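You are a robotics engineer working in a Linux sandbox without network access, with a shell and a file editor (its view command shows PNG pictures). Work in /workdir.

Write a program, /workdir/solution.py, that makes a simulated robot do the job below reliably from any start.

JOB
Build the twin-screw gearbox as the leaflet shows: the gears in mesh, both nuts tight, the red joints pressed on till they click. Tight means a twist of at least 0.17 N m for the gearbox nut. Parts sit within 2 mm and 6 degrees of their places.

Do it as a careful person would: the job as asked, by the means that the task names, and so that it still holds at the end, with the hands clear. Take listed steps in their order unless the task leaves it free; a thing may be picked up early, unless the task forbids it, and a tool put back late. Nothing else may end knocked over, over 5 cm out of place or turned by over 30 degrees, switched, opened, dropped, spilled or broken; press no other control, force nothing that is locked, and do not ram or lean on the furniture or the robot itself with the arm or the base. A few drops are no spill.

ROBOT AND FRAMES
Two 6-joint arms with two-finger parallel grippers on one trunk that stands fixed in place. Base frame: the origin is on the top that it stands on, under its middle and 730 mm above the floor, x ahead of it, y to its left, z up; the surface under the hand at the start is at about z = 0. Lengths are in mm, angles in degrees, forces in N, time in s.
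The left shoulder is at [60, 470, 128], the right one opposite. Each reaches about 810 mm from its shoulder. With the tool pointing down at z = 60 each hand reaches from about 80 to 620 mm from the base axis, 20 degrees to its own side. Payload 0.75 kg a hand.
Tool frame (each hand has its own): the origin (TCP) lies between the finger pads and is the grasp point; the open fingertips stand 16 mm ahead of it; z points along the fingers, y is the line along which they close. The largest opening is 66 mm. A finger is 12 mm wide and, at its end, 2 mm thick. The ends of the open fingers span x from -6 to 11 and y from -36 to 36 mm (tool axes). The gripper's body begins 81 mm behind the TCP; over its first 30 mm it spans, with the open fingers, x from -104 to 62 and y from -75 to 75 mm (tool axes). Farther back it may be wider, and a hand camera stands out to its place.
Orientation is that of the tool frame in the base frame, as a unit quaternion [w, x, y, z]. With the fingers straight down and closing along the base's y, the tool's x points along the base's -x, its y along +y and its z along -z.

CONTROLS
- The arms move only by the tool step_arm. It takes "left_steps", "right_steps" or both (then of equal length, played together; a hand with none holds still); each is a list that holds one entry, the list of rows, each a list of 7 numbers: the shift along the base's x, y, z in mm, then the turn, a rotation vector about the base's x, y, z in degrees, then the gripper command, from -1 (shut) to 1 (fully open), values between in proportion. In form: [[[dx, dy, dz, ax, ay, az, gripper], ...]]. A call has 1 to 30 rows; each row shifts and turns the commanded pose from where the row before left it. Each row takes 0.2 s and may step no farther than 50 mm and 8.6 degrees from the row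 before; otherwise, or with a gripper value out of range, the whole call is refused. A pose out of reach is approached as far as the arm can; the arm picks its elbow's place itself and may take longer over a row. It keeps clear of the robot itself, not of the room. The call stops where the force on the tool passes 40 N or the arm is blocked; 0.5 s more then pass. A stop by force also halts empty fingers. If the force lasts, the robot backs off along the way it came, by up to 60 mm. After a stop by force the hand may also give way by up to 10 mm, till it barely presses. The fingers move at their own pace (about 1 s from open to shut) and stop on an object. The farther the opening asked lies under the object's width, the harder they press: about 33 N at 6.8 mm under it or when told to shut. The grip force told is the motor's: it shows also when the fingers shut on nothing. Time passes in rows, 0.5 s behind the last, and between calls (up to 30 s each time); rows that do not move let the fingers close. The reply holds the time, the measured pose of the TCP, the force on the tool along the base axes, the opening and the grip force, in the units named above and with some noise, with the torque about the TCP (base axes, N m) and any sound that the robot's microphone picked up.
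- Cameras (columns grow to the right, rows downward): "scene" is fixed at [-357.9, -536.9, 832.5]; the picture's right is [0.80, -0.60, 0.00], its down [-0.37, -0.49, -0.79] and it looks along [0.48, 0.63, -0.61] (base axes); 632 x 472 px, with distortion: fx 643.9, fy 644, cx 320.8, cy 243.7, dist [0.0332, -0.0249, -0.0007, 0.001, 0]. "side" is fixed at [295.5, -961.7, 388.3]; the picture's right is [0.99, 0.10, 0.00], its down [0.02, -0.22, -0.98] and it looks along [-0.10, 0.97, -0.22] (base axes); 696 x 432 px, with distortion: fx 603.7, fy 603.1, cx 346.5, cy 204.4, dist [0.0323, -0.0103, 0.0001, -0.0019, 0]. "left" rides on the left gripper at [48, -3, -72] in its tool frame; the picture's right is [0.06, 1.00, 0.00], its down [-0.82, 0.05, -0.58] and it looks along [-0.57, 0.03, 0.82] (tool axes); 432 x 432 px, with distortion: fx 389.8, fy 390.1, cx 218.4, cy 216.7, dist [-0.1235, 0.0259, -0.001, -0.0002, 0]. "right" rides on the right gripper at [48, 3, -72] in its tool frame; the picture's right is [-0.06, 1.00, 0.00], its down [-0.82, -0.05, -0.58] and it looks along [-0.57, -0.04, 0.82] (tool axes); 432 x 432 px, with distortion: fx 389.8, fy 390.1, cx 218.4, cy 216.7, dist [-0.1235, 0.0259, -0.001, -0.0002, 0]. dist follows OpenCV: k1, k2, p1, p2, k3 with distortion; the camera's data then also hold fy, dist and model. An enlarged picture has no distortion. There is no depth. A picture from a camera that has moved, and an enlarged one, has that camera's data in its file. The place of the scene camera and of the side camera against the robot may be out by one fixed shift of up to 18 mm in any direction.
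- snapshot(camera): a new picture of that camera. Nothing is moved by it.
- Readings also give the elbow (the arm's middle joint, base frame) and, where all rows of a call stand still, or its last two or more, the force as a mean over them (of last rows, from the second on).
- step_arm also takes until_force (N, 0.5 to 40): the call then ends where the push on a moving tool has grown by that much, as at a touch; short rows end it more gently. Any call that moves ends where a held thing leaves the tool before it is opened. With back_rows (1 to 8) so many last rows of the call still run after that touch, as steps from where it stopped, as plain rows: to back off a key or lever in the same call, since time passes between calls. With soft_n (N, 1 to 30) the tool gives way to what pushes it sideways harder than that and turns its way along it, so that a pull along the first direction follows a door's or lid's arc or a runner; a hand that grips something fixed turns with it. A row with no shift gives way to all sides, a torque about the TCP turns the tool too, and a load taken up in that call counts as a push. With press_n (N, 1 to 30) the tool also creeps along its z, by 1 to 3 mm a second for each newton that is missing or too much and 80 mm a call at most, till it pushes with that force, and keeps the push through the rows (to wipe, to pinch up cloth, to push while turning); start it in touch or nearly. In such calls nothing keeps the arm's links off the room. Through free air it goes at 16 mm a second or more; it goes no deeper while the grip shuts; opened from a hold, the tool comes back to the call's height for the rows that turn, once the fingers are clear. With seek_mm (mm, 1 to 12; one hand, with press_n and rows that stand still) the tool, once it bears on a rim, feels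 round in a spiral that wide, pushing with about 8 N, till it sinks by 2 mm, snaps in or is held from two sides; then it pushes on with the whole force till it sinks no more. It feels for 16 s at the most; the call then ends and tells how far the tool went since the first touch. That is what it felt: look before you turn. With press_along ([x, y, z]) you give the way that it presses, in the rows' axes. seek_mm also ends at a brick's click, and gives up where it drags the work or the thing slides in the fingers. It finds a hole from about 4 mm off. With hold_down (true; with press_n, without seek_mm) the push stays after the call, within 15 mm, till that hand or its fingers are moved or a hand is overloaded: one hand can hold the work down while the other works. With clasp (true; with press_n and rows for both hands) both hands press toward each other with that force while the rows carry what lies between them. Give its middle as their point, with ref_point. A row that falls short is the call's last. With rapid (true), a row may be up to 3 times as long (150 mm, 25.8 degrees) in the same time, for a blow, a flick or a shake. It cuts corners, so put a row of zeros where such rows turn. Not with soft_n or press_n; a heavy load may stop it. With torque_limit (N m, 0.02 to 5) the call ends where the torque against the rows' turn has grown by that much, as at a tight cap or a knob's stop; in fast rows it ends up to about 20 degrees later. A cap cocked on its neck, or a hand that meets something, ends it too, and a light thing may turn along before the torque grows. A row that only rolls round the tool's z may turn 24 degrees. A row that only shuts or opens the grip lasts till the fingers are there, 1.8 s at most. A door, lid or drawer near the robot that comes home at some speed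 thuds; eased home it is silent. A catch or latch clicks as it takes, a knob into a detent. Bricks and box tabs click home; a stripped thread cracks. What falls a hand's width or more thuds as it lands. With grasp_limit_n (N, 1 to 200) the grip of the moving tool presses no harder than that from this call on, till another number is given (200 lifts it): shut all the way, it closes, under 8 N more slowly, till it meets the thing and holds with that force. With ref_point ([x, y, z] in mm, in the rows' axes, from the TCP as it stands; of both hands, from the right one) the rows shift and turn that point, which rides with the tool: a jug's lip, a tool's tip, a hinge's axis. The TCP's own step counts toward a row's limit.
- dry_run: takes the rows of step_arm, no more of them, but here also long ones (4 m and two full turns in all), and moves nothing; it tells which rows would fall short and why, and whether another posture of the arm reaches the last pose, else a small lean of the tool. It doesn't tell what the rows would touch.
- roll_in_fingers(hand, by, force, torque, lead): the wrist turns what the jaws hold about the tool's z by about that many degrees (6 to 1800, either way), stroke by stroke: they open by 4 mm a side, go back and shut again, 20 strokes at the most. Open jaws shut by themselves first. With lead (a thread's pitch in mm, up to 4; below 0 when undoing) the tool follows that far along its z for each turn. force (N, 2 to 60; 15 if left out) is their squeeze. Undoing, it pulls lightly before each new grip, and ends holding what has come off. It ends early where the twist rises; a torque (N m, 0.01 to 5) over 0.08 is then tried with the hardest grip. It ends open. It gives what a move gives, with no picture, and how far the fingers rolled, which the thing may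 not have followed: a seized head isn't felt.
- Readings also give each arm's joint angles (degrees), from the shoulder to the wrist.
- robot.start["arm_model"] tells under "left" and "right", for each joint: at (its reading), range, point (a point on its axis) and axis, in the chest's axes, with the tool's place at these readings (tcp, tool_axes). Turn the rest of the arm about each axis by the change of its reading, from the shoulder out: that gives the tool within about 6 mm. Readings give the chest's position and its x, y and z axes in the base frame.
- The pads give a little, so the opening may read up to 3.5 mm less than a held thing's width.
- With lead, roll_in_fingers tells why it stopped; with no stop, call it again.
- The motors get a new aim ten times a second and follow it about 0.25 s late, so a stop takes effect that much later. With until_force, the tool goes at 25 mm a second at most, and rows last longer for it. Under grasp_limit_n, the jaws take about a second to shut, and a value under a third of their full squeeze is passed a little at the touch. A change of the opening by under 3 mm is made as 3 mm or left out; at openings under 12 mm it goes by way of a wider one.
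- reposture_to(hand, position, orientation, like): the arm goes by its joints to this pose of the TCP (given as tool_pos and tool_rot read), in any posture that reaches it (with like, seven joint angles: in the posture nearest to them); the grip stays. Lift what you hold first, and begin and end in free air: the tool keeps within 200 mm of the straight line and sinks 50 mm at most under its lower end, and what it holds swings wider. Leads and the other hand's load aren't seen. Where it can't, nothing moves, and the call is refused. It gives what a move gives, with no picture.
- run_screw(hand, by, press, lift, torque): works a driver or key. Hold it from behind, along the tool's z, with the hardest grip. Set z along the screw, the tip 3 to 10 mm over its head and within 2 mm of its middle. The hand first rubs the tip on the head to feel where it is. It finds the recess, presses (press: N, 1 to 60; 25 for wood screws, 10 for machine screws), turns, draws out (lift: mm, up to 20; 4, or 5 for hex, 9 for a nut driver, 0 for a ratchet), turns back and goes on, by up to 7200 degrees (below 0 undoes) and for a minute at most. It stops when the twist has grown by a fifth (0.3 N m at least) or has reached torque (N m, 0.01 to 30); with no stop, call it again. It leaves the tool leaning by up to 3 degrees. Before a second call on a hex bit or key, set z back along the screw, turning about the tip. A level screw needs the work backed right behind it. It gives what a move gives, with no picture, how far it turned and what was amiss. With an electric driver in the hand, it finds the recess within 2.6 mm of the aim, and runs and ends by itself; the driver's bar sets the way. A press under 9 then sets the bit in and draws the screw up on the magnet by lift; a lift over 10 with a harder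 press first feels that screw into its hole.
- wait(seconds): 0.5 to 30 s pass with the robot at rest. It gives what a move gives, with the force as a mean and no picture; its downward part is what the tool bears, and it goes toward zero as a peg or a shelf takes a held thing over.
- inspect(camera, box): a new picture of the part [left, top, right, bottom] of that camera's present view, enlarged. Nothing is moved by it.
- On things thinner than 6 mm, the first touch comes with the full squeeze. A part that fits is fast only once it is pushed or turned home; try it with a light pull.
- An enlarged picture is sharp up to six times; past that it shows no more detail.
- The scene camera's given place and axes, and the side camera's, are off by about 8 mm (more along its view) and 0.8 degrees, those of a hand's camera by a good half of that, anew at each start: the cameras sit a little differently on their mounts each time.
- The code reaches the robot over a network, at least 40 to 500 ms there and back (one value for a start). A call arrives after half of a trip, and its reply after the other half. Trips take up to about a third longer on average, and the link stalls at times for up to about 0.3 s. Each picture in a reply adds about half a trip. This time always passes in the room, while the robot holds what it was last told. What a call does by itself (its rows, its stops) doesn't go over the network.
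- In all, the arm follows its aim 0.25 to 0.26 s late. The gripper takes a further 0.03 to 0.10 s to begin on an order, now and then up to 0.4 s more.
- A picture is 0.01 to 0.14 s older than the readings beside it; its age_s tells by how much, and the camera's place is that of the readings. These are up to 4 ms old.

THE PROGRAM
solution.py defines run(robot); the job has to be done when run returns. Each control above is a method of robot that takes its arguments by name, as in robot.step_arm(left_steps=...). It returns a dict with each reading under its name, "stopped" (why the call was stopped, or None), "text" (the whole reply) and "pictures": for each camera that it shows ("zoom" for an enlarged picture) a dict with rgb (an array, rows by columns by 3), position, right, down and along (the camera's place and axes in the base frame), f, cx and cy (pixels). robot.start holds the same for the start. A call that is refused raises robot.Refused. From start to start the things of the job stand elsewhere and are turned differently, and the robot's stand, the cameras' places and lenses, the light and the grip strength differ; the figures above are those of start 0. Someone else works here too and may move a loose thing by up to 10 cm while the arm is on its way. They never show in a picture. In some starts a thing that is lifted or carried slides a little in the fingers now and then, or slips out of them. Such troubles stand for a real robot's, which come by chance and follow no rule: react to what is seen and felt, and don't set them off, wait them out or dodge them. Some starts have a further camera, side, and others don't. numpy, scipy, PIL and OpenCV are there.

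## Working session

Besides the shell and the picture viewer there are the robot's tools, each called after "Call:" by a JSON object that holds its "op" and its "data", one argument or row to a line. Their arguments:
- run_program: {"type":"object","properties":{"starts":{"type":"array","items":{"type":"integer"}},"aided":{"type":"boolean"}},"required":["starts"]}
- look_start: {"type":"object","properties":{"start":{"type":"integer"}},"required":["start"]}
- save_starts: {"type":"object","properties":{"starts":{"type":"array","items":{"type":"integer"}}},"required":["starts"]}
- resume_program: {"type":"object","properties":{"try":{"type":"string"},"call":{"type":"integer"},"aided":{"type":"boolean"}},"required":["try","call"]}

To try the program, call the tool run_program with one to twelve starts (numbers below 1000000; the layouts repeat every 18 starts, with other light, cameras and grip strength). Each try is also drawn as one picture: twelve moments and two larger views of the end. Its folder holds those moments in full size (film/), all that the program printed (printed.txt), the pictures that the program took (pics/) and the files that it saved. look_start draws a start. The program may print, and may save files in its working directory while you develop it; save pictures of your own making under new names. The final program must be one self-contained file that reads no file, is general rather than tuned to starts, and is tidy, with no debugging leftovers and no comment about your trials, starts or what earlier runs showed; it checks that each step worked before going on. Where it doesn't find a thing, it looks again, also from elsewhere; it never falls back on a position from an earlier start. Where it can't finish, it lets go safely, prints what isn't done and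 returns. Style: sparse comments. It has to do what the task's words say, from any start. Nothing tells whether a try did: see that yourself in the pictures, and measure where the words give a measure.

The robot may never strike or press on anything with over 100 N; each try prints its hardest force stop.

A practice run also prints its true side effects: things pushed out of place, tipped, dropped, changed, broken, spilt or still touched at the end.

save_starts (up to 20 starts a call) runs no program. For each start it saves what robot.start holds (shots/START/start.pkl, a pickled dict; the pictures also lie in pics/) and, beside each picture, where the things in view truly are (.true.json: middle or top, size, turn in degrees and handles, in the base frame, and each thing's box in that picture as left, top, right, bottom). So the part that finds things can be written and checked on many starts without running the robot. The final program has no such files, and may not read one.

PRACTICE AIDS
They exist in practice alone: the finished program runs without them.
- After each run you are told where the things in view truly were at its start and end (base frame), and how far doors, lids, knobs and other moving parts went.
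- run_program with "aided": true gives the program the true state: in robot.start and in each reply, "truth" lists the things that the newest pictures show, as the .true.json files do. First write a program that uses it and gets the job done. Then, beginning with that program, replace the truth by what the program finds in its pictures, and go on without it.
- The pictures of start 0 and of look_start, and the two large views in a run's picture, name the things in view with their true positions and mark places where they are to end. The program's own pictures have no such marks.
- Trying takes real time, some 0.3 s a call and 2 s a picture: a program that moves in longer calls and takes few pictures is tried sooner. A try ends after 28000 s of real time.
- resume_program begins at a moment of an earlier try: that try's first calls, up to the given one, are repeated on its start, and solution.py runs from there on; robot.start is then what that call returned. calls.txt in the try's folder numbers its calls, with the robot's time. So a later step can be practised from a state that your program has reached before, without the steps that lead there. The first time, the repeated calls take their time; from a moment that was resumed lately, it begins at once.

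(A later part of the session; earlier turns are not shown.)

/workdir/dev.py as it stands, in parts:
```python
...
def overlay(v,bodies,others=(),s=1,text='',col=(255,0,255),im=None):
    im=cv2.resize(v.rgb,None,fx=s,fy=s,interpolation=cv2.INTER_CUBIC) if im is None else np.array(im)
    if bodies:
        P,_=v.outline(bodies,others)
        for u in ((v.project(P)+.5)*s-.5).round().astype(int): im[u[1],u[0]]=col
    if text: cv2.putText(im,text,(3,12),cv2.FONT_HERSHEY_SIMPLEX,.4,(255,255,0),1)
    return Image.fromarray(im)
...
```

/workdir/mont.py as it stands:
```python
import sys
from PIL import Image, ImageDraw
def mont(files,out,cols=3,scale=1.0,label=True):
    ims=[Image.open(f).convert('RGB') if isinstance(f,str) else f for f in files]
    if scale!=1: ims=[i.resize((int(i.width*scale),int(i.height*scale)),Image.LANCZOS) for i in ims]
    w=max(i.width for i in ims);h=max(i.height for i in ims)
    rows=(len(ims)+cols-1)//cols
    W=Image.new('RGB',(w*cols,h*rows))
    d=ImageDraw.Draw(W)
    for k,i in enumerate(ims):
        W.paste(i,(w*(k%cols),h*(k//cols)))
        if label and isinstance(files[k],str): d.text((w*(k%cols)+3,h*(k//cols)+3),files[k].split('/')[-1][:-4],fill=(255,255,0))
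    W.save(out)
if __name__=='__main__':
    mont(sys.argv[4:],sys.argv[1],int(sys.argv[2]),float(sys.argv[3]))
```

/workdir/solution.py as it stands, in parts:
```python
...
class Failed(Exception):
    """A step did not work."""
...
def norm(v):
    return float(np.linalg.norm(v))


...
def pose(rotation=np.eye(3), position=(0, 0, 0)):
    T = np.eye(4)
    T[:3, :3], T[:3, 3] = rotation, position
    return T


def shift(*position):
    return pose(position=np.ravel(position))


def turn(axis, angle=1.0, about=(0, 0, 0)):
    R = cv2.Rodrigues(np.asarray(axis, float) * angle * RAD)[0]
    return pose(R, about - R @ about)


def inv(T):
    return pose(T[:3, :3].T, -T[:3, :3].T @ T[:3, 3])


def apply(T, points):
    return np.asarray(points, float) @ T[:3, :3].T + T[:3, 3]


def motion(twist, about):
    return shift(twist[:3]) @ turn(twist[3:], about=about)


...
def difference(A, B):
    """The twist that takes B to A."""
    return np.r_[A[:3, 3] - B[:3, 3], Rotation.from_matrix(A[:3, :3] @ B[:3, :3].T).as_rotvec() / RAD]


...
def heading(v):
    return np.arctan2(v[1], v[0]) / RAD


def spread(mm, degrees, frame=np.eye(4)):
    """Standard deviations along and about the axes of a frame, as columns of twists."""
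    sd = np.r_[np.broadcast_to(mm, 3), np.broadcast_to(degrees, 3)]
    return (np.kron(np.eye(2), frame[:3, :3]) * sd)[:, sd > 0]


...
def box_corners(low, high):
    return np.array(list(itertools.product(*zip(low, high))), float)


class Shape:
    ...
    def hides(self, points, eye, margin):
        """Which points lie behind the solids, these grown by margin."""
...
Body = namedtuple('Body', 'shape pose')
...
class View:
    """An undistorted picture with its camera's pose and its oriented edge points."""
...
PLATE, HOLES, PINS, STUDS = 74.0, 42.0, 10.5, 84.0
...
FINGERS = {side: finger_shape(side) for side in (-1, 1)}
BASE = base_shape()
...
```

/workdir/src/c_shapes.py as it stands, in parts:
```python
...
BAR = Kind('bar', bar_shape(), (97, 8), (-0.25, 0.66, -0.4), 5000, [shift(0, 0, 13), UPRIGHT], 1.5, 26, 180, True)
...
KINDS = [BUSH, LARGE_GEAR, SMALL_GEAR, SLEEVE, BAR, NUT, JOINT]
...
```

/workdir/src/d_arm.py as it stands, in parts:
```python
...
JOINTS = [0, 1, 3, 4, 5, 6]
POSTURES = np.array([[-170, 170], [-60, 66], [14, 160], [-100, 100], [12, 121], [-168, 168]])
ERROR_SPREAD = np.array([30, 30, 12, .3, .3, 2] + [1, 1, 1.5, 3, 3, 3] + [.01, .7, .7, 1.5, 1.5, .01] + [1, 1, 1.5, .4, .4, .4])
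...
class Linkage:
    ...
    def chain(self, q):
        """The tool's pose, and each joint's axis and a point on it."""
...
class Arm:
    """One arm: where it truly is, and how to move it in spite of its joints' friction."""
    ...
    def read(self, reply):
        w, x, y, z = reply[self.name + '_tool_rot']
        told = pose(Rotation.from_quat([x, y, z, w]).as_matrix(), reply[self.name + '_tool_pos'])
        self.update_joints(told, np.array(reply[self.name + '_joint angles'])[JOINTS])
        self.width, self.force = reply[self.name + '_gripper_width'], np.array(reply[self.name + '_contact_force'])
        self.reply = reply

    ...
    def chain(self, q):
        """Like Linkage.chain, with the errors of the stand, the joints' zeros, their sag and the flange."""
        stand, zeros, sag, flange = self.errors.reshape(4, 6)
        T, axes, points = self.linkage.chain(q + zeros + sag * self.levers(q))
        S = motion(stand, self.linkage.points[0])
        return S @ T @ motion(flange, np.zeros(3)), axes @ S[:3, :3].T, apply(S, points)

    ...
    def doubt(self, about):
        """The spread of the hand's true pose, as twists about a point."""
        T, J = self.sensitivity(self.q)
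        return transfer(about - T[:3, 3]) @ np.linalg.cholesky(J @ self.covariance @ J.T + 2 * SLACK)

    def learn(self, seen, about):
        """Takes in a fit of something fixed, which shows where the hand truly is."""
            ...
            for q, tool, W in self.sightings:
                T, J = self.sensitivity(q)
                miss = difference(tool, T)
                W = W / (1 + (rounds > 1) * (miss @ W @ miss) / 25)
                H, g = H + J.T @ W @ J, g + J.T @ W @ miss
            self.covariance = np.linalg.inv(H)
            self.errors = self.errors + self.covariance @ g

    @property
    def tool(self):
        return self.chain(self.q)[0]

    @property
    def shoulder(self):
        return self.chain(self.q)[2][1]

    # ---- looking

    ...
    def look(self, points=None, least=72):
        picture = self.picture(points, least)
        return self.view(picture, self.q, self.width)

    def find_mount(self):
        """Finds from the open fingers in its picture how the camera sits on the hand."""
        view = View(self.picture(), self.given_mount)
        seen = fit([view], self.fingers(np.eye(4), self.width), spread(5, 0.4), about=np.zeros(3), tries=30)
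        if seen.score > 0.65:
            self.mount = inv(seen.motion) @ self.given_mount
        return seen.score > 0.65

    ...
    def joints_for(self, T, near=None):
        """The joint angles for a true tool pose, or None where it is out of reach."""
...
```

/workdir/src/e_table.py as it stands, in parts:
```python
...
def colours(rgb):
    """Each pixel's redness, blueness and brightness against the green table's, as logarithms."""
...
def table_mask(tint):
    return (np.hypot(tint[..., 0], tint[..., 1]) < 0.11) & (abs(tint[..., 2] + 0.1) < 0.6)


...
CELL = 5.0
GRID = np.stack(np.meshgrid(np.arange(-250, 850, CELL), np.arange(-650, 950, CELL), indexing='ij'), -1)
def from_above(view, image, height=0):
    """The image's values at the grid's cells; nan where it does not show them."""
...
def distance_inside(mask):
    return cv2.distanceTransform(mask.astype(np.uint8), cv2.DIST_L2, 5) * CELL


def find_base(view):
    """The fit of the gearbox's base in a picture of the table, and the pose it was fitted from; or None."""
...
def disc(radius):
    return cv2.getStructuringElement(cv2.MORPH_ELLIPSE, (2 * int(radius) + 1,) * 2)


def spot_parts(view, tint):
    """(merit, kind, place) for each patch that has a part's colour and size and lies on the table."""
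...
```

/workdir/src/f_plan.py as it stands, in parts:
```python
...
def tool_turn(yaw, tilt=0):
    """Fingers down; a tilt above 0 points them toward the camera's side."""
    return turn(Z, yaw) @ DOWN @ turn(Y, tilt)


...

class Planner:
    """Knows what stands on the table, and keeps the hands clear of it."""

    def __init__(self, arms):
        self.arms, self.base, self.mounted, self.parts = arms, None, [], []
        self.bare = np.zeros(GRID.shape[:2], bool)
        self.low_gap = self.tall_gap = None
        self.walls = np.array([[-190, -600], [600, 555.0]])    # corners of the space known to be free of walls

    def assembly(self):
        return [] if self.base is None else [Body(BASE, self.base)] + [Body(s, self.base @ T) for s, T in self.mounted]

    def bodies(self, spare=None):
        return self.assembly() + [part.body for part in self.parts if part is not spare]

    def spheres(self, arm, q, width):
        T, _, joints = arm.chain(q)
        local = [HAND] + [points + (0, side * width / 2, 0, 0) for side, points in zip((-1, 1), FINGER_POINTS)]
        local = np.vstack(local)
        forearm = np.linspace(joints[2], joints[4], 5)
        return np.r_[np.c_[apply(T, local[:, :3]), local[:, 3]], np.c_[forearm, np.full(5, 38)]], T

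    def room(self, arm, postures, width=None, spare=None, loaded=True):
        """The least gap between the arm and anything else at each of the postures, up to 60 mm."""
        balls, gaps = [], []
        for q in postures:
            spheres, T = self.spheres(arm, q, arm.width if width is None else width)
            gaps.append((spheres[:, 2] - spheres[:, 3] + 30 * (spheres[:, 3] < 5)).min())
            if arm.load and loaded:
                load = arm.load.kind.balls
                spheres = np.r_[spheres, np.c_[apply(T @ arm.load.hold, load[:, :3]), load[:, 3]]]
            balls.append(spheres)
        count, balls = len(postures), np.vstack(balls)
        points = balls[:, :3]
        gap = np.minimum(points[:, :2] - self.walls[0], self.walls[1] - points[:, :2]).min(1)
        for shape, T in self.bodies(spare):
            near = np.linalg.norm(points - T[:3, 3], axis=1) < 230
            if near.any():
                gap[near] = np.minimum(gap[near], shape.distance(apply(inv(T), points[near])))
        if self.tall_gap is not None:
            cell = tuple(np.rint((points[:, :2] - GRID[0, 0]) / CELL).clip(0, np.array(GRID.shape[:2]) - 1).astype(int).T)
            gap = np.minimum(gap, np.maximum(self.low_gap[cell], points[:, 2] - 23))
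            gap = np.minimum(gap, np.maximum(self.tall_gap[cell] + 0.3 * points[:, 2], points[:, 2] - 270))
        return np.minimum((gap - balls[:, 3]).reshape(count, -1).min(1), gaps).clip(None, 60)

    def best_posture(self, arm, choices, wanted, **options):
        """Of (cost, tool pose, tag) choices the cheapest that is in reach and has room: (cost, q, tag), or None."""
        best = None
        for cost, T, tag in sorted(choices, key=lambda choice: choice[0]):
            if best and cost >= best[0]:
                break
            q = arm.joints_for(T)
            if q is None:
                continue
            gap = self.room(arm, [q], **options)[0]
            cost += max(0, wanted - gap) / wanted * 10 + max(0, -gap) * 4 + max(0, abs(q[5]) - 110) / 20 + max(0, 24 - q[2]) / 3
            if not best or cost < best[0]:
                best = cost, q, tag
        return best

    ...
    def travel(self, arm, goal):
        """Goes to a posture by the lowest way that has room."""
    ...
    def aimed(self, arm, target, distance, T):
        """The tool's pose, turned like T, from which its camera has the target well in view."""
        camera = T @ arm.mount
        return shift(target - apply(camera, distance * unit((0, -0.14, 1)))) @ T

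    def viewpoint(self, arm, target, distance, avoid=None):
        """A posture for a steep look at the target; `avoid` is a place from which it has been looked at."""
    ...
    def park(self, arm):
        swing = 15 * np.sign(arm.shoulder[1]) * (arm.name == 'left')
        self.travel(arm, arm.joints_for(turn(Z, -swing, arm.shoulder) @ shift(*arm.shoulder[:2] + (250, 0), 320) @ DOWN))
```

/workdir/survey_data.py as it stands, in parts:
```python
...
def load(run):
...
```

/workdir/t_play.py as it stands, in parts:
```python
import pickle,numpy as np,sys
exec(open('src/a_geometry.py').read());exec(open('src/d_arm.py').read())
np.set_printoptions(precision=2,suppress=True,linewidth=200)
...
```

```bash
cd /workdir && python3 - <<'E'
s=open('src/e_table.py').read()
s+='''class Part:
    """A loose part: its pose on the table, or while it is carried its hold, the pose in the tool frame."""

    def __init__(self, kind, place, merit):
        self.kind, self.merit, self.hold = kind, merit, None
        self.pose = shift(place) @ kind.rests[0]

    @property
    def place(self):
        return apply(self.pose, self.kind.middle) * (1, 1, 0)

    @property
    def body(self):
        return Body(self.kind.shape, self.pose)


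def footprint(points, margin):
    mask = np.zeros(GRID.shape[:2], np.uint8)
    cv2.fillConvexPoly(mask, cv2.convexHull(np.int32(np.rint((points[:, :2] - GRID[0, 0]) / CELL))[:, ::-1].copy()), 1)
    return distance_inside(mask == 0) <= margin


def cells(points):
    return tuple(np.rint((points[..., :2] - GRID[0, 0]) / CELL).clip(0, np.array(GRID.shape[:2]) - 1).astype(int).T)


class Scene:
    """What is known of the table: the base with the parts built in, the loose parts, and where it is bare."""

    def __init__(self):
        self.base, self.mounted, self.parts = None, [], []
        self.bare, self.gaps = np.zeros(GRID.shape[:2], bool), {}
        self.walls = np.array([[-190, -600], [640, 555.0]])    # corners of the space known to be free of walls

    def assembly(self, base=None):
        base = self.base if base is None else base
        return [] if base is None else [Body(BASE, base)] + [Body(kind.shape, base @ T) for kind, T in self.mounted]

    def take_in(self, view):
        tint = colours(view.rgb)
        if tint is None:
            return
        bare = from_above(view, cv2.erode(np.uint8(table_mask(tint)), disc(1))) == 1
        bare = cv2.morphologyEx(np.uint8(bare), cv2.MORPH_OPEN, disc(1)) > 0
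        self.bare |= bare
        self.gaps = {}
        wide = distance_inside(self.bare) > 25
        if wide.any():
            self.walls[1, 1] = max(self.walls[1, 1], GRID[wide][:, 1].max() + 10)
        unmatched = list(self.parts)
        for merit, kind, place in spot_parts(view, tint):
            if (abs(apply(inv(self.base), place)[:2]) < (36, 104)).all():
                continue
            twins = [part for part in unmatched if part.kind is kind and norm(part.place - place) < 1.2 * kind.radius + 15]
            if twins:
                part = min(twins, key=lambda part: norm(part.place - place))
                unmatched.remove(part)
                if merit > 0.6 * part.merit:
                    part.pose = shift(place - part.place) @ part.pose
                part.merit = max(part.merit, merit)
            else:
                self.parts.append(Part(kind, place, merit))
        gone = distance_inside(bare)
        self.parts = [part for part in self.parts if part not in unmatched or gone[cells(part.place)] < 12]

    def take_away(self, part):
        self.parts.remove(part)
        if part.kind is not BAR:
            self.bare |= footprint(apply(part.pose, part.kind.corners), 6)
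        self.gaps = {}

    def gap_maps(self, spare):
        """For each cell how far it is to the nearest low thing and to the nearest tall thing, the base aside."""
        if spare not in self.gaps:
            free = self.bare | footprint(apply(self.base, box_corners((-40, -108, 0), (40, 108, 0))), 15)
            if spare:
                free |= footprint(apply(spare.pose, spare.kind.corners), 12 + 0.2 * spare.kind.height)
            low = distance_inside(~free)
            self.gaps[spare] = distance_inside(free) - CELL / 2, (distance_inside(low < 42) - 42).clip(0)
        return self.gaps[spare]

    def distance(self, points, spare=None):
        """How far the points are from everything but the table and the spare part."""
        gap = np.minimum(points[:, :2] - self.walls[0], self.walls[1] - points[:, :2]).min(1)
        for shape, T in self.assembly() + [part.body for part in self.parts if part is not spare and part.merit > 0.5]:
            near = np.linalg.norm(points - T[:3, 3], axis=1) < (230 if shape in (BASE, BAR.shape) else 140)
            if near.any():
                gap[near] = np.minimum(gap[near], shape.distance(apply(inv(T), points[near])))
        if self.bare.any():
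            (low, tall), cell, z = self.gap_maps(spare), cells(points), points[:, 2]
            gap = np.minimum(gap, np.maximum(low[cell], z - 22))
            gap = np.minimum(gap, np.maximum(tall[cell] + 0.4 * (z - 110).clip(0), z - 265))
        return gap


'''
open('src/e_table.py','w').write(s)

s=open('src/f_plan.py').read()
a=s.index('class Planner:');b=s.index('    def spheres(')
s=s[:a]+'''class Planner:
    """Chooses postures and ways that keep the arms clear of the scene."""

    def __init__(self, scene):
        self.scene = scene

'''+s[b:]
a=s.index('    def room(');b=s.index('    def best_posture(')
s=s[:a]+'''    def room(self, arm, postures, width=None, spare=None, loaded=True):
        """The least gap between the arm and anything else at each of the postures, up to 60 mm."""
        balls, gaps = [], []
        for q in postures:
            spheres, T = self.spheres(arm, q, arm.width if width is None else width)
            gaps.append((spheres[:, 2] - spheres[:, 3] + 30 * (spheres[:, 3] < 5)).min())
            if arm.load and loaded:
                spheres = np.r_[spheres, np.pad(apply(T @ arm.load.hold, arm.load.kind.corners), ((0, 0), (0, 1)))]
            balls.append(spheres)
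        balls = np.vstack(balls)
        gap = self.scene.distance(balls[:, :3], spare) - balls[:, 3]
        return np.minimum(gap.reshape(len(postures), -1).min(1), gaps).clip(None, 60)

'''+s[b:]
s=s.replace('''            cost += max(0, wanted - gap) / wanted * 10 + max(0, -gap) * 4 + max(0, abs(q[5]) - 110) / 20 + max(0, 24 - q[2]) / 3
            if not best or cost < best[0]:''','''            cost += max(0, wanted - gap) / wanted * 10 + max(0, abs(q[5]) - 110) / 20 + max(0, 24 - q[2]) / 3
            if gap > 0 and (not best or cost < best[0]):''')
s=s.replace("POSTURES","POSTURES")
open('src/f_plan.py','w').write(s)
s=open('src/d_arm.py').read()
s=s.replace("[-60, 66]","[-42, 66]")
open('src/d_arm.py','w').write(s)
E
cat > src/g_look.py <<'E'
# ---------------------------------------------------------------- finding things

SEARCH = GRID[::4, ::4].reshape(-1, 2)
SEARCH = np.pad(SEARCH[((SEARCH > (-130, -330)) & (SEARCH < (660, 720))).all(1)], ((0, 0), (0, 1)))
IN_REACH = ((SEARCH[:, :2] > (-60, -250)) & (SEARCH[:, :2] < (570, 610))).all(1)


def outline_box(T, kind, margin):
    corners = apply(T, kind.corners)
    return np.vstack([corners + margin * way for way in (*np.eye(3), *-np.eye(3))])


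class Finder(Planner):
    """Calibrates the arms on the base, and finds the loose parts with the hands' cameras."""

    def __init__(self, robot):
        super().__init__(Scene())
        self.left, self.right = self.arms = [Arm(robot, name) for name in ('left', 'right')]
        self.working, self.outlooks = self.right, []
        self.unseen = np.ones(len(SEARCH))

    def go(self, arm, posture):
        """Takes an arm to a posture once the other one is out of its way."""
        if self.working is not arm:
            self.park(self.working)
            self.working = arm
        self.travel(arm, posture)

    def covered(self, arm, q):
        camera = arm.chain(q)[0] @ arm.mount
        ahead = apply(inv(camera), SEARCH)
        inside = (abs(ahead[:, :2]) < ahead[:, 2:] * (0.38, 0.5)).all(1) & (ahead[:, 2] < 560)
        to_base = inv(self.scene.base)
        inside[inside] = ~BASE.hides(apply(to_base, SEARCH[inside]), apply(to_base, camera[:3, 3]), 8)
        return inside

    def sight_base(self, arm, view):
        centre = apply(self.scene.base, (0, 0, PLATE))
        seen = fit([view], self.scene.assembly(), arm.doubt(centre), about=centre, tries=24)
        if seen.score > 0.55 and seen.count > 80:
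            arm.learn(seen, centre)
            return True
        return False

    def glance(self, arm):
        """Takes a whole picture and notes what it shows."""
        picture = arm.picture()
        view = arm.view(picture, arm.q, arm.width)
        if self.sight_base(arm, view):
            view = arm.view(picture, arm.q, arm.width)
        self.scene.take_in(view)
        self.unseen[self.covered(arm, arm.q)] *= 0.1

    def first_sight(self, arm):
        """Looks down on the table till the arm's camera shows the base."""
        mounted, place = False, None
        for target in ((290, 130, 0), (290, 20, 0), (260, 240, 0), (380, 130, 0), (200, 80, 0), (300, -90, 0)):
            if self.scene.base is not None:
                target = self.scene.base[:3, 3] - 100 * Y
            best = self.viewpoint(arm, np.array(target), 430, place)
            if best:
                self.go(arm, best[1])
                place = apply(arm.tool, arm.mount[:3, 3])
                mounted = mounted or arm.find_mount()
                found = mounted and find_base(arm.look())
                if found:
                    return found
        raise Failed(f'the {arm.name} camera does not show the base')

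    def calibrate(self, arm):
        seen, guess = self.first_sight(arm)
        found, scene = seen.motion @ guess, self.scene
        if scene.base is None:
            scene.base = shift(*found[:2, 3], 0) @ turn(Z, heading(found[:3, 0]))
        found = found @ turn(Z, 180 * (found[:3, 0] @ scene.base[:3, 0] < 0))
        arm.learn(seen._replace(motion=found @ inv(scene.base)), apply(found, (0, 0, 45)))
        centre, shots = apply(scene.base, (0, 0, PLATE)), []
        for yaw, tilt, distance in ((0, 0, 260), (-50, 10, 220), (-110, -5, 210), (-20, -20, 230), (30, 15, 210), (70, -10, 230), (120, 5, 220)):
            turns = [(more, tool_turn(heading(centre - arm.shoulder) + yaw, tilt - more)) for more in (0, 15, 30)]
            best = self.best_posture(arm, [(more / 8, self.aimed(arm, centre, distance, T), None) for more, T in turns], 30)
            if best and best[0] < 8:
                self.go(arm, best[1])
                shots.append((arm.picture(), arm.q, arm.width))
                self.sight_base(arm, arm.view(*shots[-1]))
        if arm is self.left:
            scene.base = arm.anchor() @ scene.base
        for x, y, yaw, tilt in itertools.product(range(-40, 600, 100), range(-260, 660, 100), (0, 90, 180, 270), (25, 0)):
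            target = np.array([x, y, 0])
            q = arm.joints_for(self.aimed(arm, target, 400, tool_turn(heading(target - arm.shoulder) + yaw, tilt)))
            if q is not None and q[1] > -32 and q[2] > 25 and abs(q[5]) < 125:
                self.outlooks.append((arm, q, self.covered(arm, q) * (1 if tilt else 0.7)))
        return shots

    def explore(self, interest, least):
        """Looks from where most of the interesting places that are not yet seen come into view."""
        def gain(outlook):
            arm, q, covered = outlook
            return covered @ (interest * self.unseen) * (1 if arm is self.working else 0.3) / (1 + abs(q - arm.q).max() / 400)
        for outlook in sorted(self.outlooks, key=gain, reverse=True):
            arm, q, covered = outlook
            if covered @ (interest * self.unseen) > least and self.room(arm, [q])[0] > 15:
                self.outlooks = [other for other in self.outlooks if other is not outlook]
                self.go(arm, q)
                self.glance(arm)
                return True
        return False

    def survey(self):
        shots = [(arm, shot) for arm in self.arms for shot in self.calibrate(arm)]
        while self.explore(IN_REACH, 45):
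            pass
        for arm, shot in shots:
            self.scene.take_in(arm.view(*shot))

    def refit(self, arm, part, view, mm, degrees, start=None):
        """Fits a part that rests on the table; returns the fit and the pose."""
        start = part.pose if start is None else start
        kind, about = part.kind, apply(start, part.kind.middle)
        standing = abs(start[2, 2]) > 0.97
        modes = np.c_[spread((mm, mm, 2), (1, 1, 0 if standing else degrees)), spread(0, (0, 0 if standing else 3, 0), start)]
        if kind.period:
            modes = np.c_[modes, spread(0, (0, 0, min(degrees, kind.period / 3)), start)]
        seen = fit([view], [Body(kind.shape, start)], modes, self.scene.assembly(), about, tries=6)
        return seen, seen.motion @ start

    def examine(self, arm, part):
        """Finds in a close picture how the part rests; returns whether it is there."""
        kind = part.kind
        view = arm.look(part.place + box_corners((-1, -1, 0), (1, 1, 1)) * (*[max(kind.radius, kind.height / 2) + 10] * 2, kind.height))
        best = (0, None)
        for rest in kind.rests:
            if best[0] > 0.68:
                break
            for yaw in range(0, 1 if abs(rest[2, 2]) > 0.97 and kind is not BAR else 180 if kind.two_way else 360, 20):
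                seen, T = self.refit(arm, part, view, 6 + kind.radius / 4, 9, shift(part.place) @ turn(Z, yaw) @ rest)
                if seen.count > 40 and seen.score > best[0]:
                    best = seen.score, T
        if best[0] > 0.45:
            part.pose, part.merit, self.scene.gaps = best[1], 1.0, {}
        return best[0] > 0.45

    def arm_for(self, place):
        return self.left if norm((place - self.left.shoulder)[:2]) < max(620, norm((place - self.right.shoulder)[:2])) else self.right

    def locate(self, part):
        """Has a close look at a part, if need be from two sides; returns whether it is there."""
        place = None
        for _ in range(2):
            arm = self.arm_for(part.place)
            best = self.viewpoint(arm, part.place, 330 if part.kind is BAR else 240, place)
            if best:
                self.go(arm, best[1])
                place = apply(arm.tool, arm.mount[:3, 3])
                self.glance(arm)
                if part not in self.scene.parts:
                    return False
                if self.examine(arm, part):
                    return True
        self.scene.parts.remove(part)
        return False

    def find(self, kind, near):
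        """A loose part of that kind with its pose; the search spreads from a place where one may be."""
        self.unseen[:] = 1
        for _ in range(24):
            parts = [part for part in self.scene.parts if part.kind is kind]
            part = max(parts, key=lambda part: min(part.merit, 0.6) - norm(part.place - near) / 3000, default=None)
            interest = np.exp(-0.5 * (np.linalg.norm(SEARCH - near, axis=1) / 110) ** 2) + 0.02 + 0.03 * IN_REACH
            if part and (part.merit > 0.5 or interest @ self.unseen < 0.4 * interest.sum()):
                if self.locate(part):
                    return part
                near = part.place if part.merit > 0.5 else near
            elif not self.explore(interest, 0):
                break
        raise Failed(f'no {kind.name} was found')


E
python3 - <<'E'
s=open('/workdir/src/d_arm.py').read()
s=s.replace('''    @property
    def tool(self):''','''    def anchor(self):
        """Lays the world's frame so that this arm stands where it is said to; returns the change of frame."""
        stand = motion(self.errors[:6], self.linkage.points[0])
        change = inv(motion(self.errors[:6] * (1, 1, 0, 0, 0, 1), self.linkage.points[0]))
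        self.errors[:6] = difference(change @ stand @ shift(self.linkage.points[0]), shift(self.linkage.points[0]))
        self.sightings = [(q, change @ tool, weight) for q, tool, weight in self.sightings]
        return change

    @property
    def tool(self):''')
open('/workdir/src/d_arm.py','w').write(s)
E
cat > dbg.py <<'E'

# ======== development wrapper
import pickle, sys, time, traceback, os
from PIL import Image
np.set_printoptions(precision=2, suppress=True, linewidth=200)
FITS, MOVES, _fit, _send = [], [], fit, Arm.send
def _who(n=2):
    f = sys._getframe(n); out = []
    while f and len(out) < 3 and f.f_code.co_name != 'run':
        out.append(f.f_code.co_name); f = f.f_back
    return '<'.join(out)
def _names():
    return {id(BASE): 'base', **{id(k.shape): k.name for k in KINDS}, **{id(s): 'finger' for s in FINGERS.values()}}
PICS = {}
def fit(views, bodies, modes, others=(), about=None, tries=8):
    r = _fit(views, bodies, modes, others, about, tries)
    N = _names(); pack = lambda bs, M=np.eye(4): [(N.get(id(s), '?'), M @ T) for s, T in bs]
    for v in views:
        if not hasattr(v, 'n'):
            v.n = len(PICS); PICS[v.n] = dict(jpg=cv2.imencode('.png', v.rgb)[1], f=v.f, c=v.centre, camera=v.camera, fingers=[T for _, T in v.fingers], call=CALLS[0])
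    FITS.append(dict(who=_who(), views=[v.n for v in views], bodies=pack(bodies, r.motion), start=pack(bodies), others=pack(others), score=r.score, count=r.count, modes=modes, about=about))
    return r
def _dsend(self, commands, stride=36, **o):
    q0, c0 = self.q, self.command
    r = _send(self, commands, stride, **o)
    MOVES.append(dict(arm=self.name, who=_who(), q0=q0, c0=c0, commands=commands, q=self.q, stopped=r, force=self.force, o=o, call=CALLS[0]))
    return r
Arm.send = _dsend
CALLS = [0]
class Counting:
    def __init__(self, robot): self._r = robot; self.start = robot.start; self.Refused = robot.Refused
    def __getattr__(self, n):
        def call(**k):
            CALLS[0] += 1
            r = getattr(self._r, n)(**k); self.clock = r.get('clock', 0); return r
        return call
def say(*a): print('[%d]' % CALLS[0], *[round(float(x), 2) if isinstance(x, (float, np.floating)) else x for x in a], flush=True)
_main = experiment if 'experiment' in globals() else run
EXTRA = {}
def run(robot):
    robot = Counting(robot)
    try: _main(robot)
    except BaseException: traceback.print_exc(limit=-6, file=sys.stdout)
    pickle.dump(dict(fits=FITS, moves=MOVES, pics=PICS, **EXTRA), open('log.pkl', 'wb'))
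    print('calls', CALLS[0], 'clock', robot.clock, 'cpu %.0f' % time.process_time())
E
cat > exp2.py <<'E'
def experiment(robot):
    F=Finder(robot);F.survey();S=F.scene
    say('base',S.base[:3,3],'walls',S.walls.ravel());say([(p.kind.name,p.place[:2].round().tolist(),round(float(p.merit),2)) for p in S.parts])
    EXTRA['bare']=S.bare.copy();EXTRA['close']=C=[]
    arm=F.left
    for kind in KINDS:
        try:
            part=F.find(kind,np.array([300,300,0]));say(kind.name,part.place,part.pose[:3,2])
            c=apply(part.pose,kind.middle);radial=heading(c-arm.shoulder);shots=[]
            for yaw,tilt,d in ((0,20,150),(60,-15,150),(-60,-40,170),(20,-48,190)) if kind is not BAR else ((0,20,260),(60,0,150),(-60,-10,130)):
                b=F.best_posture(arm,[(abs(y)/30+(k-1)*20,F.aimed(arm,c,d*k,tool_turn(radial+yaw+y,tilt)),0) for y in range(-180,180,30) for k in (1,1.2)],14,spare=None)
                if b:
                    F.go(arm,b[1]);v=arm.look(outline_box(part.pose,kind,5));seen,T=F.refit(arm,part,v,3,5);say('  ',yaw,tilt,seen.score,difference(T,part.pose));shots.append(v.n)
            C.append((kind.name,part.pose,shots))
        except Failed as e: say(e)
E
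cat > mk.sh <<'E'
#!/bin/sh
cat src/*.py "$@" > solution.py
python3 -c "import ast;ast.parse(open('solution.py').read())"
E
chmod +x mk.sh; ./mk.sh exp2.py dbg.py; cat t_fake.py
```

```text
from dev import *
import time
class R: start=pickle.load(open('shots/3/start.pkl','rb'))
arms=[Arm(R,n) for n in('left','right')];P=Planner(arms)
for a in arms:
    a.follow=lambda w,a=a:(print(np.array(w)),setattr(a,'q',w[-1]))
    t=time.time();print(a.q);P.park(a);print(time.time()-t)
for x,y in ((290,130),(80,130),(60,330),(260,330),(460,420),(230,560),(470,160),(290,60)):
    t=time.time();b=P.viewpoint(arms[0],np.array([x,y,0]),400);T=arms[0].chain(b[1])[0];print(x,y,b,T[:3,3],T[:3,2],time.time()-t);P.travel(arms[0],b[1])
```

Call:
{"op": "run_program", "data": {
  "starts": [0,6,10]
}}

```text
start 0: the program ran to its end; ended at 335 s after 154 calls; force stops 0; side effects: none; picture: runs/010_start0/film.png
truly, at the start (base frame, mm): bronze bush middle [151.0, 178.0, 8.0], turned -98.0 degrees; bronze bush middle [178.0, 369.0, 8.0], turned -99.0 degrees; bronze bush middle [403.0, -59.0, 8.0], turned 109.0 degrees; bronze bush middle [341.0, 140.0, 8.0], turned 62.0 degrees; large gear middle [7.0, 318.0, 32.0], turned 69.0 degrees; small gear middle [224.0, 231.0, 6.0], turned 165.0 degrees; spacer sleeve middle [70.0, 117.0, 14.0], turned -158.0 degrees; large gear middle [396.0, 375.0, 32.0], turned -164.0 degrees; small gear middle [174.0, 299.0, 6.0], turned -115.0 degrees; spacer sleeve middle [367.0, 233.0, 14.0], turned -91.0 degrees; bearing bar middle [434.0, 206.0, 17.0], turned -99.0 degrees; gearbox nut middle [191.0, 6.0, 7.0], turned -36.0 degrees; drive joint middle [211.0, 142.0, 8.0], turned -110.0 degrees; gearbox nut middle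 [381.0, 62.0, 7.0], turned -121.0 degrees; drive joint middle [151.0, -124.0, 8.0], turned -24.0 degrees; pump nut middle [270.0, -295.0, 96.0], turned -90.0 degrees
truly, at the end (base frame, mm): bronze bush middle [151.0, 178.0, 8.0], turned -98.0 degrees; bronze bush middle [178.0, 369.0, 8.0], turned -99.0 degrees; bronze bush middle [403.0, -59.0, 8.0], turned 109.0 degrees; bronze bush middle [341.0, 140.0, 8.0], turned 62.0 degrees; large gear middle [7.0, 318.0, 32.0], turned 69.0 degrees; small gear middle [224.0, 231.0, 6.0], turned 165.0 degrees; spacer sleeve middle [70.0, 117.0, 14.0], turned -158.0 degrees; large gear middle [396.0, 375.0, 32.0], turned -164.0 degrees; small gear middle [174.0, 299.0, 6.0], turned -115.0 degrees; spacer sleeve middle [367.0, 233.0, 14.0], turned -91.0 degrees; bearing bar middle [434.0, 206.0, 17.0], turned -99.0 degrees; gearbox nut middle [191.0, 6.0, 7.0], turned -36.0 degrees; drive joint middle [211.0, 142.0, 8.0], turned -110.0 degrees; gearbox nut middle [381.0, 62.0, 7.0], turned -121.0 degrees; drive joint middle [151.0, -124.0, 8.0], turned -24.0 degrees; perished valve middle [180.0, -220.0, 12.0], turned -90.0 degrees
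'bush', [196.0, 359.0], 0.76), ('nut', [6.0, 51.0], 0.3), ('large gear', [409.0, 354.0], 0.99), ('bar', [435.0, 186.0], 0.84), ('sleeve', [383.0, 211.0], 0.86), ('bush', [351.0, 129.0], 0.53), ('small gear', [305.0, -10.0], 0.4), ('large gear', [17.0, -26.0], 0.27), ('nut', [47.0, -11.0], 0.25), ('small gear', [238.0, 221.0], 0.95), ('small gear', [303.0, 390.0], 0.34), ('sleeve', [446.0, 291.0], 0.26), ('joint', [226.0, 124.0], 0.96), ('nut', [287.0, -81.0], 0.38), ('small gear', [294.0, -189.0], 0.24), ('sleeve', [417.0, 108.0], 0.25)]
[48] bush [193.38 360.79   0.  ] [ 0.01 -0.04  1.  ]
[50]    0 20 0.67 [ 0.05 -0.01 -1.9  -2.59 -1.69 -0.  ]
[52]    60 -15 0.56 [-0.91 -2.54 -2.58 -2.19 -0.1  -0.  ]
[55]    -60 -40 0.6 [ 2.52  2.8  -2.79 -2.86 -0.54  0.  ]
[58]    20 -48 0.58 [-0.5  -0.29 -5.93 -1.75 -0.24 -0.  ]
[61] large gear [410.02 364.22   0.  ] [-0.01  0.01  1.  ]
[63]    0 20 0.61 [ 0.68 -0.52 -0.84 -0.    0.5  -0.04]
[65]    60 -15 0.58 [0.7  1.75 0.05 0.59 0.75 0.11]
[67]    -60 -40 0.7 [ 2.3  -0.51  1.89  0.42  0.3   0.31]
[70]    20 -48 0.69 [1.82 0.78 2.21 0.81 0.53 0.43]
[73] small gear [236.93 223.38   0.  ] [0. 0. 1.]
[75]    0 20 0.55 [ 0.09  0.26 -0.32  0.56 -0.29  0.05]
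[77]    60 -15 0.57 [-0.85  0.24 -1.47  0.52 -0.11  0.17]
[80]    -60 -40 0.59 [ 0.57  0.18 -1.22 -0.05 -0.2   0.24]
[83]    20 -48 0.6 [ 0.94  0.74 -2.69  0.42 -0.42  0.35]
[86] sleeve [379.87 221.54   0.  ] [ 0.02 -0.    1.  ]
[88]    0 20 0.35 [ 0.25 -0.26  2.87 -0.51 -1.15  0.  ]
[90]    60 -15 0.53 [ 0.1   0.51 -0.09 -0.37 -1.09  0.  ]
[92]    -60 -40 0.58 [ 1.02  0.1   0.19 -0.62 -1.15  0.  ]
[94]    20 -48 0.66 [ 1.38  0.06  0.03 -0.87 -1.12  0.  ]
[97] bar [447.39 191.84   0.  ] [-0.01 -0.    1.  ]
[99]    0 20 0.88 [ 0.2   0.14  0.85  0.03 -1.69 -0.03]
[101]    60 0 0.78 [-0.96  0.33 -0.92 -0.54 -0.07  0.14]
[103]    -60 -10 0.79 [-0.45  0.63 -0.37 -0.17 -0.33  0.22]
[126] nut [198.04  -2.09   0.  ] [-0.    0.01  1.  ]
[128]    0 20 0.5 [-2.15  1.14  2.19  0.41  0.4   0.  ]
[130]    60 -15 0.49 [-2.17  1.13  2.21  0.22  0.43  0.  ]
[132]    -60 -40 0.47 [-1.    2.27  1.26  0.6   0.28  0.  ]
[134]    20 -48 0.55 [-0.7   2.61  0.74  0.57  0.09  0.  ]
[146] joint [ 154.17 -130.12    0.  ] [ 0.89 -0.44  0.07]
[148]    0 20 0.25 [-0.07  0.5   0.32 -0.8  -1.63 -0.85]
[150]    60 -15 0.38 [-0.52  1.1  -0.    0.61  1.23 -0.3 ]
[152]    -60 -40 0.41 [-0.05  0.69  1.91  1.72  3.49  0.26]
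[154]    20 -48 0.32 [ 0.53  2.15  3.15  1.86  3.73 -2.25]
calls 154 clock 0 cpu 30

start 6: the program ran to its end; ended at 492 s after 233 calls; force stops 0; side effects: none; picture: runs/010_start6/film.png
truly, at the start (base frame, mm): bronze bush middle [266.0, 21.0, 8.0], turned -7.0 degrees; bronze bush middle [430.0, 175.0, 8.0], turned 118.0 degrees; bronze bush middle [346.0, -122.0, 8.0], turned -77.0 degrees; bronze bush middle [312.0, -87.0, 8.0], turned -3.0 degrees; large gear middle [369.0, 379.0, 27.0], turned 111.0 degrees; small gear middle [262.0, 151.0, 6.0], turned 71.0 degrees; spacer sleeve middle [211.0, 148.0, 14.0], turned -178.0 degrees; large gear middle [89.0, 247.0, 32.0], turned 3.0 degrees; small gear middle [432.0, 216.0, 6.0], turned 103.0 degrees; spacer sleeve middle [457.0, 269.0, 14.0], turned -111.0 degrees; bearing bar middle [459.0, 48.0, 17.0], turned -83.0 degrees; gearbox nut middle [271.0, -159.0, 7.0], turned 12.0 degrees; drive joint middle [479.0, -130.0, 8.0], turned 27.0 degrees; gearbox nut middle [231.0, 203.0, 7.0], turned 37.0 degrees; drive joint middle [198.0, 44.0, 8.0], turned 56.0 degrees; pump nut middle [320.0, -255.0, 96.0], turned -90.0 degrees
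truly, at the end (base frame, mm): bronze bush middle [266.0, 21.0, 8.0], turned -7.0 degrees; bronze bush middle [430.0, 175.0, 8.0], turned 118.0 degrees; bronze bush middle [346.0, -122.0, 8.0], turned -77.0 degrees; bronze bush middle [312.0, -87.0, 8.0], turned -3.0 degrees; large gear middle [369.0, 379.0, 27.0], turned 111.0 degrees; small gear middle [262.0, 151.0, 6.0], turned 71.0 degrees; spacer sleeve middle [211.0, 148.0, 14.0], turned -178.0 degrees; large gear middle [89.0, 247.0, 32.0], turned 3.0 degrees; small gear middle [432.0, 216.0, 6.0], turned 103.0 degrees; spacer sleeve middle [457.0, 269.0, 14.0], turned -111.0 degrees; bearing bar middle [459.0, 48.0, 17.0], turned -83.0 degrees; gearbox nut middle [271.0, -159.0, 7.0], turned 12.0 degrees; drive joint middle [479.0, -130.0, 8.0], turned 27.0 degrees; gearbox nut middle [231.0, 203.0, 7.0], turned 37.0 degrees; drive joint middle [198.0, 44.0, 8.0], turned 56.0 degrees; bar rest middle [457.0, 67.0, 7.0], turned -83.0 degrees
91.0], 0.71), ('nut', [268.0, -167.0], 0.92), ('nut', [39.0, -13.0], 0.27), ('bar', [454.0, 36.0], 0.85), ('large gear', [101.0, 234.0], 0.99), ('bush', [265.0, 17.0], 0.95), ('small gear', [263.0, 145.0], 0.89), ('nut', [230.0, 204.0], 0.91), ('sleeve', [217.0, 139.0], 0.8), ('large gear', [366.0, 370.0], 0.82), ('joint', [468.0, -125.0], 0.98), ('small gear', [432.0, 207.0], 0.9), ('sleeve', [455.0, 254.0], 0.78), ('bush', [431.0, 171.0], 0.8), ('small gear', [432.0, 190.0], 0.59), ('bush', [310.0, -90.0], 0.9), ('nut', [477.0, 55.0], 0.32), ('large gear', [13.0, -19.0], 0.22), ('sleeve', [279.0, 570.0], 0.23), ('small gear', [318.0, -230.0], 0.32), ('sleeve', [332.0, -113.0], 0.18), ('small gear', [298.0, 74.0], 0.35), ('sleeve', [360.0, 333.0], 0.31), ('bar', [447.0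, 97.0], 0.16)]
[52] bush [430.82 171.53   0.  ] [-0.  0.  1.]
[54]    0 20 0.82 [ 0.41 -1.08 -2.56 -3.09 -1.04  0.  ]
[56]    60 -15 0.58 [-0.7   2.78 -2.75  0.58  0.24  0.  ]
[58]    -60 -40 0.46 [-0.98  3.24 -4.19  0.16  0.07  0.  ]
[61]    20 -48 0.51 [-0.36 -0.37 -6.   -0.09 -0.02  0.  ]
[64] large gear [372.08 375.81   0.  ] [0.52 0.25 0.81]
[66]    0 20 0.48 [ 0.31 -0.48  0.43 -0.3  -0.01  0.11]
[68]    60 -15 0.55 [ 1.08  0.5   0.53 -0.19  0.2   0.24]
[70]    -60 -40 0.48 [ 2.04 -0.08  2.25  0.64 -2.6   0.95]
[72]    20 -48 0.43 [ 1.78  0.57  1.82  1.14 -2.56 -0.3 ]
[75] small gear [432.82 211.7    0.  ] [ 0. -0.  1.]
[77]    0 20 0.47 [ 0.    0.16  0.47 -0.07 -0.27 -0.11]
[79]    60 -15 0.52 [-0.63 -1.1  -0.03 -0.26 -0.16 -0.07]
[82]    -60 -40 0.53 [ 0.81  0.06 -1.11 -0.05 -0.21  0.09]
[85]    20 -48 0.53 [-1.71  0.15 -1.02  0.3  -0.13  0.06]
[88] sleeve [458.39 263.54   0.  ] [-0. -0.  1.]
[90]    0 20 0.4 [ 0.02  0.48  0.63 -0.55  0.03  0.  ]
[92]    60 -15 0.42 [-1.19 -0.13 -1.55  0.79 -1.45  0.  ]
[95]    -60 -40 0.48 [ 0.1   1.07 -3.06 -0.29 -0.    0.  ]
[98]    20 -48 0.57 [ 0.71  0.26 -3.53 -0.29 -0.18  0.  ]
[101] bar [458.52  42.98   0.  ] [-0.   -0.01  1.  ]
[103]    0 20 0.88 [ 0.12 -0.53 -0.59  0.29 -0.53 -0.03]
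[105]    60 0 0.66 [-0.   -0.44 -0.62 -0.8   0.9   0.03]
[107]    -60 -10 0.85 [-0.04  0.14 -0.79 -0.33 -0.58  0.04]
[141] nut [ 35.28 -25.24   0.  ] [-0.9   0.44 -0.  ]
[143]    0 20 0.49 [ -4.64  -5.18   2.51   0.02   0.04 -10.99]
[145]    60 -15 0.2 [ -3.17  -3.11   1.39   0.29   0.56 -16.43]
[147]    -60 -40 0.08 [ 1.39  2.76 -0.58 -1.34 -2.73 -2.19]
[149]    20 -48 0.13 [-1.37 -0.29 -1.36 -0.6  -1.19 -9.55]
[233] no joint was found
calls 233 clock 0 cpu 68

start 10: the program ran to its end; ended at 419 s after 232 calls; force stops 0; side effects: none; picture: runs/010_start10/film.png
truly, at the start (base frame, mm): bronze bush middle [420.0, -54.0, 8.0], turned 131.0 degrees; bronze bush middle [88.0, 174.0, 8.0], turned 174.0 degrees; bronze bush middle [242.0, -77.0, 8.0], turned 153.0 degrees; bronze bush middle [390.0, 188.0, 8.0], turned -51.0 degrees; large gear middle [313.0, 413.0, 32.0], turned 49.0 degrees; small gear middle [473.0, 335.0, 6.0], turned 13.0 degrees; spacer sleeve middle [444.0, 222.0, 14.0], turned -40.0 degrees; large gear middle [321.0, 191.0, 27.0], turned -156.0 degrees; small gear middle [429.0, 285.0, 6.0], turned 165.0 degrees; spacer sleeve middle [498.0, 231.0, 14.0], turned -22.0 degrees; bearing bar middle [462.0, 92.0, 17.0], turned -102.0 degrees; gearbox nut middle [177.0, 107.0, 7.0], turned -11.0 degrees; drive joint middle [415.0, -150.0, 8.0], turned 111.0 degrees; gearbox nut middle [147.0, -8.0, 7.0], turned -142.0 degrees; drive joint middle [236.0, 145.0, 8.0], turned 36.0 degrees; pump nut middle [320.0, -255.0, 96.0], turned -90.0 degrees
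truly, at the end (base frame, mm): bronze bush middle [420.0, -54.0, 8.0], turned 131.0 degrees; bronze bush middle [88.0, 174.0, 8.0], turned 174.0 degrees; bronze bush middle [242.0, -77.0, 8.0], turned 153.0 degrees; bronze bush middle [390.0, 188.0, 8.0], turned -51.0 degrees; large gear middle [313.0, 413.0, 32.0], turned 49.0 degrees; small gear middle [473.0, 335.0, 6.0], turned 13.0 degrees; spacer sleeve middle [444.0, 222.0, 14.0], turned -40.0 degrees; large gear middle [321.0, 191.0, 27.0], turned -156.0 degrees; small gear middle [429.0, 285.0, 6.0], turned 165.0 degrees; spacer sleeve middle [498.0, 231.0, 14.0], turned -22.0 degrees; bearing bar middle [462.0, 92.0, 17.0], turned -102.0 degrees; gearbox nut middle [177.0, 107.0, 7.0], turned -11.0 degrees; drive joint middle [415.0, -150.0, 8.0], turned 111.0 degrees; gearbox nut middle [147.0, -8.0, 7.0], turned -142.0 degrees; drive joint middle [236.0, 145.0, 8.0], turned 36.0 degrees; pump nut middle [320.0, -345.0, 96.0], turned -90.0 degrees
, [456.0, 83.0], 0.86), ('joint', [240.0, 129.0], 0.91), ('large gear', [311.0, 407.0], 0.94), ('small gear', [313.0, 284.0], 0.38), ('small gear', [471.0, 331.0], 0.92), ('joint', [412.0, -138.0], 0.97), ('sleeve', [440.0, 214.0], 0.89), ('sleeve', [488.0, 222.0], 0.84), ('bush', [242.0, -78.0], 0.87), ('nut', [38.0, -14.0], 0.26), ('small gear', [427.0, 282.0], 0.92), ('sleeve', [473.0, 190.0], 0.26), ('large gear', [321.0, 196.0], 0.66), ('small gear', [389.0, 187.0], 0.75), ('sleeve', [281.0, 571.0], 0.24), ('bush', [389.0, 187.0], 0.82), ('nut', [328.0, -121.0], 0.29), ('large gear', [52.0, 0.0], 0.32), ('small gear', [326.0, -228.0], 0.29), ('small gear', [297.0, 44.0], 0.39), ('bar', [454.0, 110.0], 0.14), ('sleeve', [317.0, 374.0], 0.21), ('nut', [458.0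, 319.0], 0.6), ('sleeve', [429.0, 16.0], 0.26)]
[52] bush [388.76 188.1    0.  ] [0.02 0.03 1.  ]
[54]    0 20 0.76 [ 0.47 -0.12 -1.95  1.46 -2.81  0.  ]
[56]    60 -15 0.0 [0. 0. 0. 0. 0. 0.]
[59]    -60 -40 0.47 [ 1.16  1.33 -5.05  1.49 -1.48  0.  ]
[62]    20 -48 0.16 [-0.59 -0.76 -3.22  0.72 -0.14 -0.  ]
[65] large gear [320.03 189.35   0.  ] [-0.04 -0.59  0.81]
[67]    0 20 0.59 [-0.   -0.23  0.46 -0.09  0.06  0.03]
[69]    60 -15 0.62 [ 0.73 -0.4   1.33 -0.3   0.24  0.07]
[71]    -60 -40 0.47 [ 0.45  0.62  2.02 -1.25 -0.27  0.89]
[74]    20 -48 0.69 [-3.13  0.21  2.25  0.03  0.4   1.11]
[77] small gear [428.39 284.35   0.  ] [ 0. -0.  1.]
[79]    0 20 0.56 [-0.85  0.23  0.92 -0.6   0.28 -0.05]
[81]    60 -15 0.54 [-1.93 -0.69  0.5   0.09  0.2   0.05]
[84]    -60 -40 0.55 [ 0.22  1.29 -1.32  0.46 -0.35  0.32]
[87]    20 -48 0.6 [-0.38 -0.56 -2.01  0.05  0.14  0.13]
[90] sleeve [442.63 222.08   0.  ] [ 0. -0.  1.]
[92]    0 20 0.28 [ 0.07 -0.81  0.93 -0.11  0.1   0.  ]
[94]    60 -15 0.5 [-0.27 -0.54 -1.1  -0.61  1.02  0.  ]
[97]    -60 -40 0.55 [ 0.43  0.74 -1.27  0.16 -0.32  0.  ]
[100]    20 -48 0.51 [-1.7  -0.98 -1.28 -0.11  0.    0.  ]
[104] bar [461.04  90.95   0.  ] [-0.01 -0.    1.  ]
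[106]    0 20 0.83 [-0.57  0.31  0.83  0.85  2.18 -0.04]
[108]    60 0 0.76 [-0.19  0.25  0.51 -0.4  -0.07  0.  ]
[110]    -60 -10 0.79 [ 0.08  0.98  0.26  0.21 -0.12  0.13]
[145] nut [ 36.79 -13.74   0.  ] [ 1.    0.   -0.04]
[147]    0 20 0.37 [ 4.26  0.39 -0.12  0.01 -2.51  0.63]
[149]    60 -15 0.38 [ 4.19  0.38 -0.    0.   -2.5  -0.38]
[151]    -60 -40 0.38 [ 4.06 -0.68 -1.    0.   -1.84  0.07]
[153]    20 -48 0.37 [ 4.03 -0.01  0.73  0.01 -2.6   0.99]
[232] no joint was found
calls 232 clock 0 cpu 60
```

```bash
cd /workdir
cat > logs.py <<'E'
from dev import *
SH={'base':BASE,**{k.name:k.shape for k in KINDS}}
class Log:
    def __init__(s,run):
        s.d=pickle.load(open(glob.glob(f'/workdir/runs/{run}/log.pkl')[0],'rb'));s.fits=s.d['fits'];s.moves=s.d['moves'];s.c={}
    def view(s,n):
        if n not in s.c:
            p=s.d['pics'][n];s.c[n]=View(dict(rgb=cv2.imdecode(p['jpg'],1),f=p['f'],cx=p['c'][0],cy=p['c'][1]),p['camera'],[Body(f,T) for f,T in zip(FINGERS.values(),p['fingers'])]);s.c[n].n=n
        return s.c[n]
    def bodies(s,bs): return [Body(SH[n],T) for n,T in bs if n in SH]
    def call(s,f): return s.d['pics'][f['views'][0]]['call']
    def draw(s,f,scale=1,k=0,im=None,col=(255,0,255)):
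        return overlay(s.view(f['views'][k]),s.bodies(f['bodies']),s.bodies(f['others']),scale,'' if im else '%d %s %s %.2f n%d'%(s.d['pics'][f['views'][k]]['call'],f['who'][:22],f['bodies'][0][0],f['score'],f['count']),col,im)
    def best(s,test=lambda f:True):
        b={}
        for f in s.fits:
            key=(tuple(f['views']),f['bodies'][0][0])
            if test(f) and (key not in b or f['score']>b[key]['score']): b[key]=f
        return list(b.values())
    def calls(s,lo,hi,scale=1):
        ims={}
        for f in s.best():
            for k,n in enumerate(f['views']):
                if lo<=s.d['pics'][n]['call']<=hi:
                    ims[n]=s.draw(f,scale,k,ims.get(n),(0,255,255) if n in ims else (255,0,255))
        return [ims[n] for n in sorted(ims)]
def sheet(ims,cols=4,out='/tmp/m.png',scale=1):
    ims=[np.array(i) for i in ims];h=max(i.shape[0] for i in ims);w=max(i.shape[1] for i in ims)
    ims=[np.pad(i,((0,h-i.shape[0]),(0,w-i.shape[1]),(0,0))) for i in ims]
    cols=min(cols,len(ims))
    while len(ims)%cols: ims.append(ims[0]*0)
    M=Image.fromarray(np.vstack([np.hstack(ims[i:i+cols]) for i in range(0,len(ims),cols)]))
    (M if scale==1 else M.resize((int(M.width*scale),int(M.height*scale)),Image.LANCZOS)).save(out)
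if __name__=='__main__':
    a=sys.argv;sheet(Log(a[1]).calls(int(a[2]),int(a[3])),int(a[4]) if len(a)>4 else 4,scale=float(a[5]) if len(a)>5 else 1)
E
python3 -c "
from logs import *
L=Log('010_start0');ims=[]
for name,T,shots in L.d['close']:
    if name in ('bar',): continue
    for f in L.best(lambda f:f['views'][0] in shots[1:]): ims.append(L.draw(f))
sheet(ims[:9],3,'/tmp/m.png');sheet(ims[9:],3,'/tmp/m2.png')"
```

```text
(no output)
```

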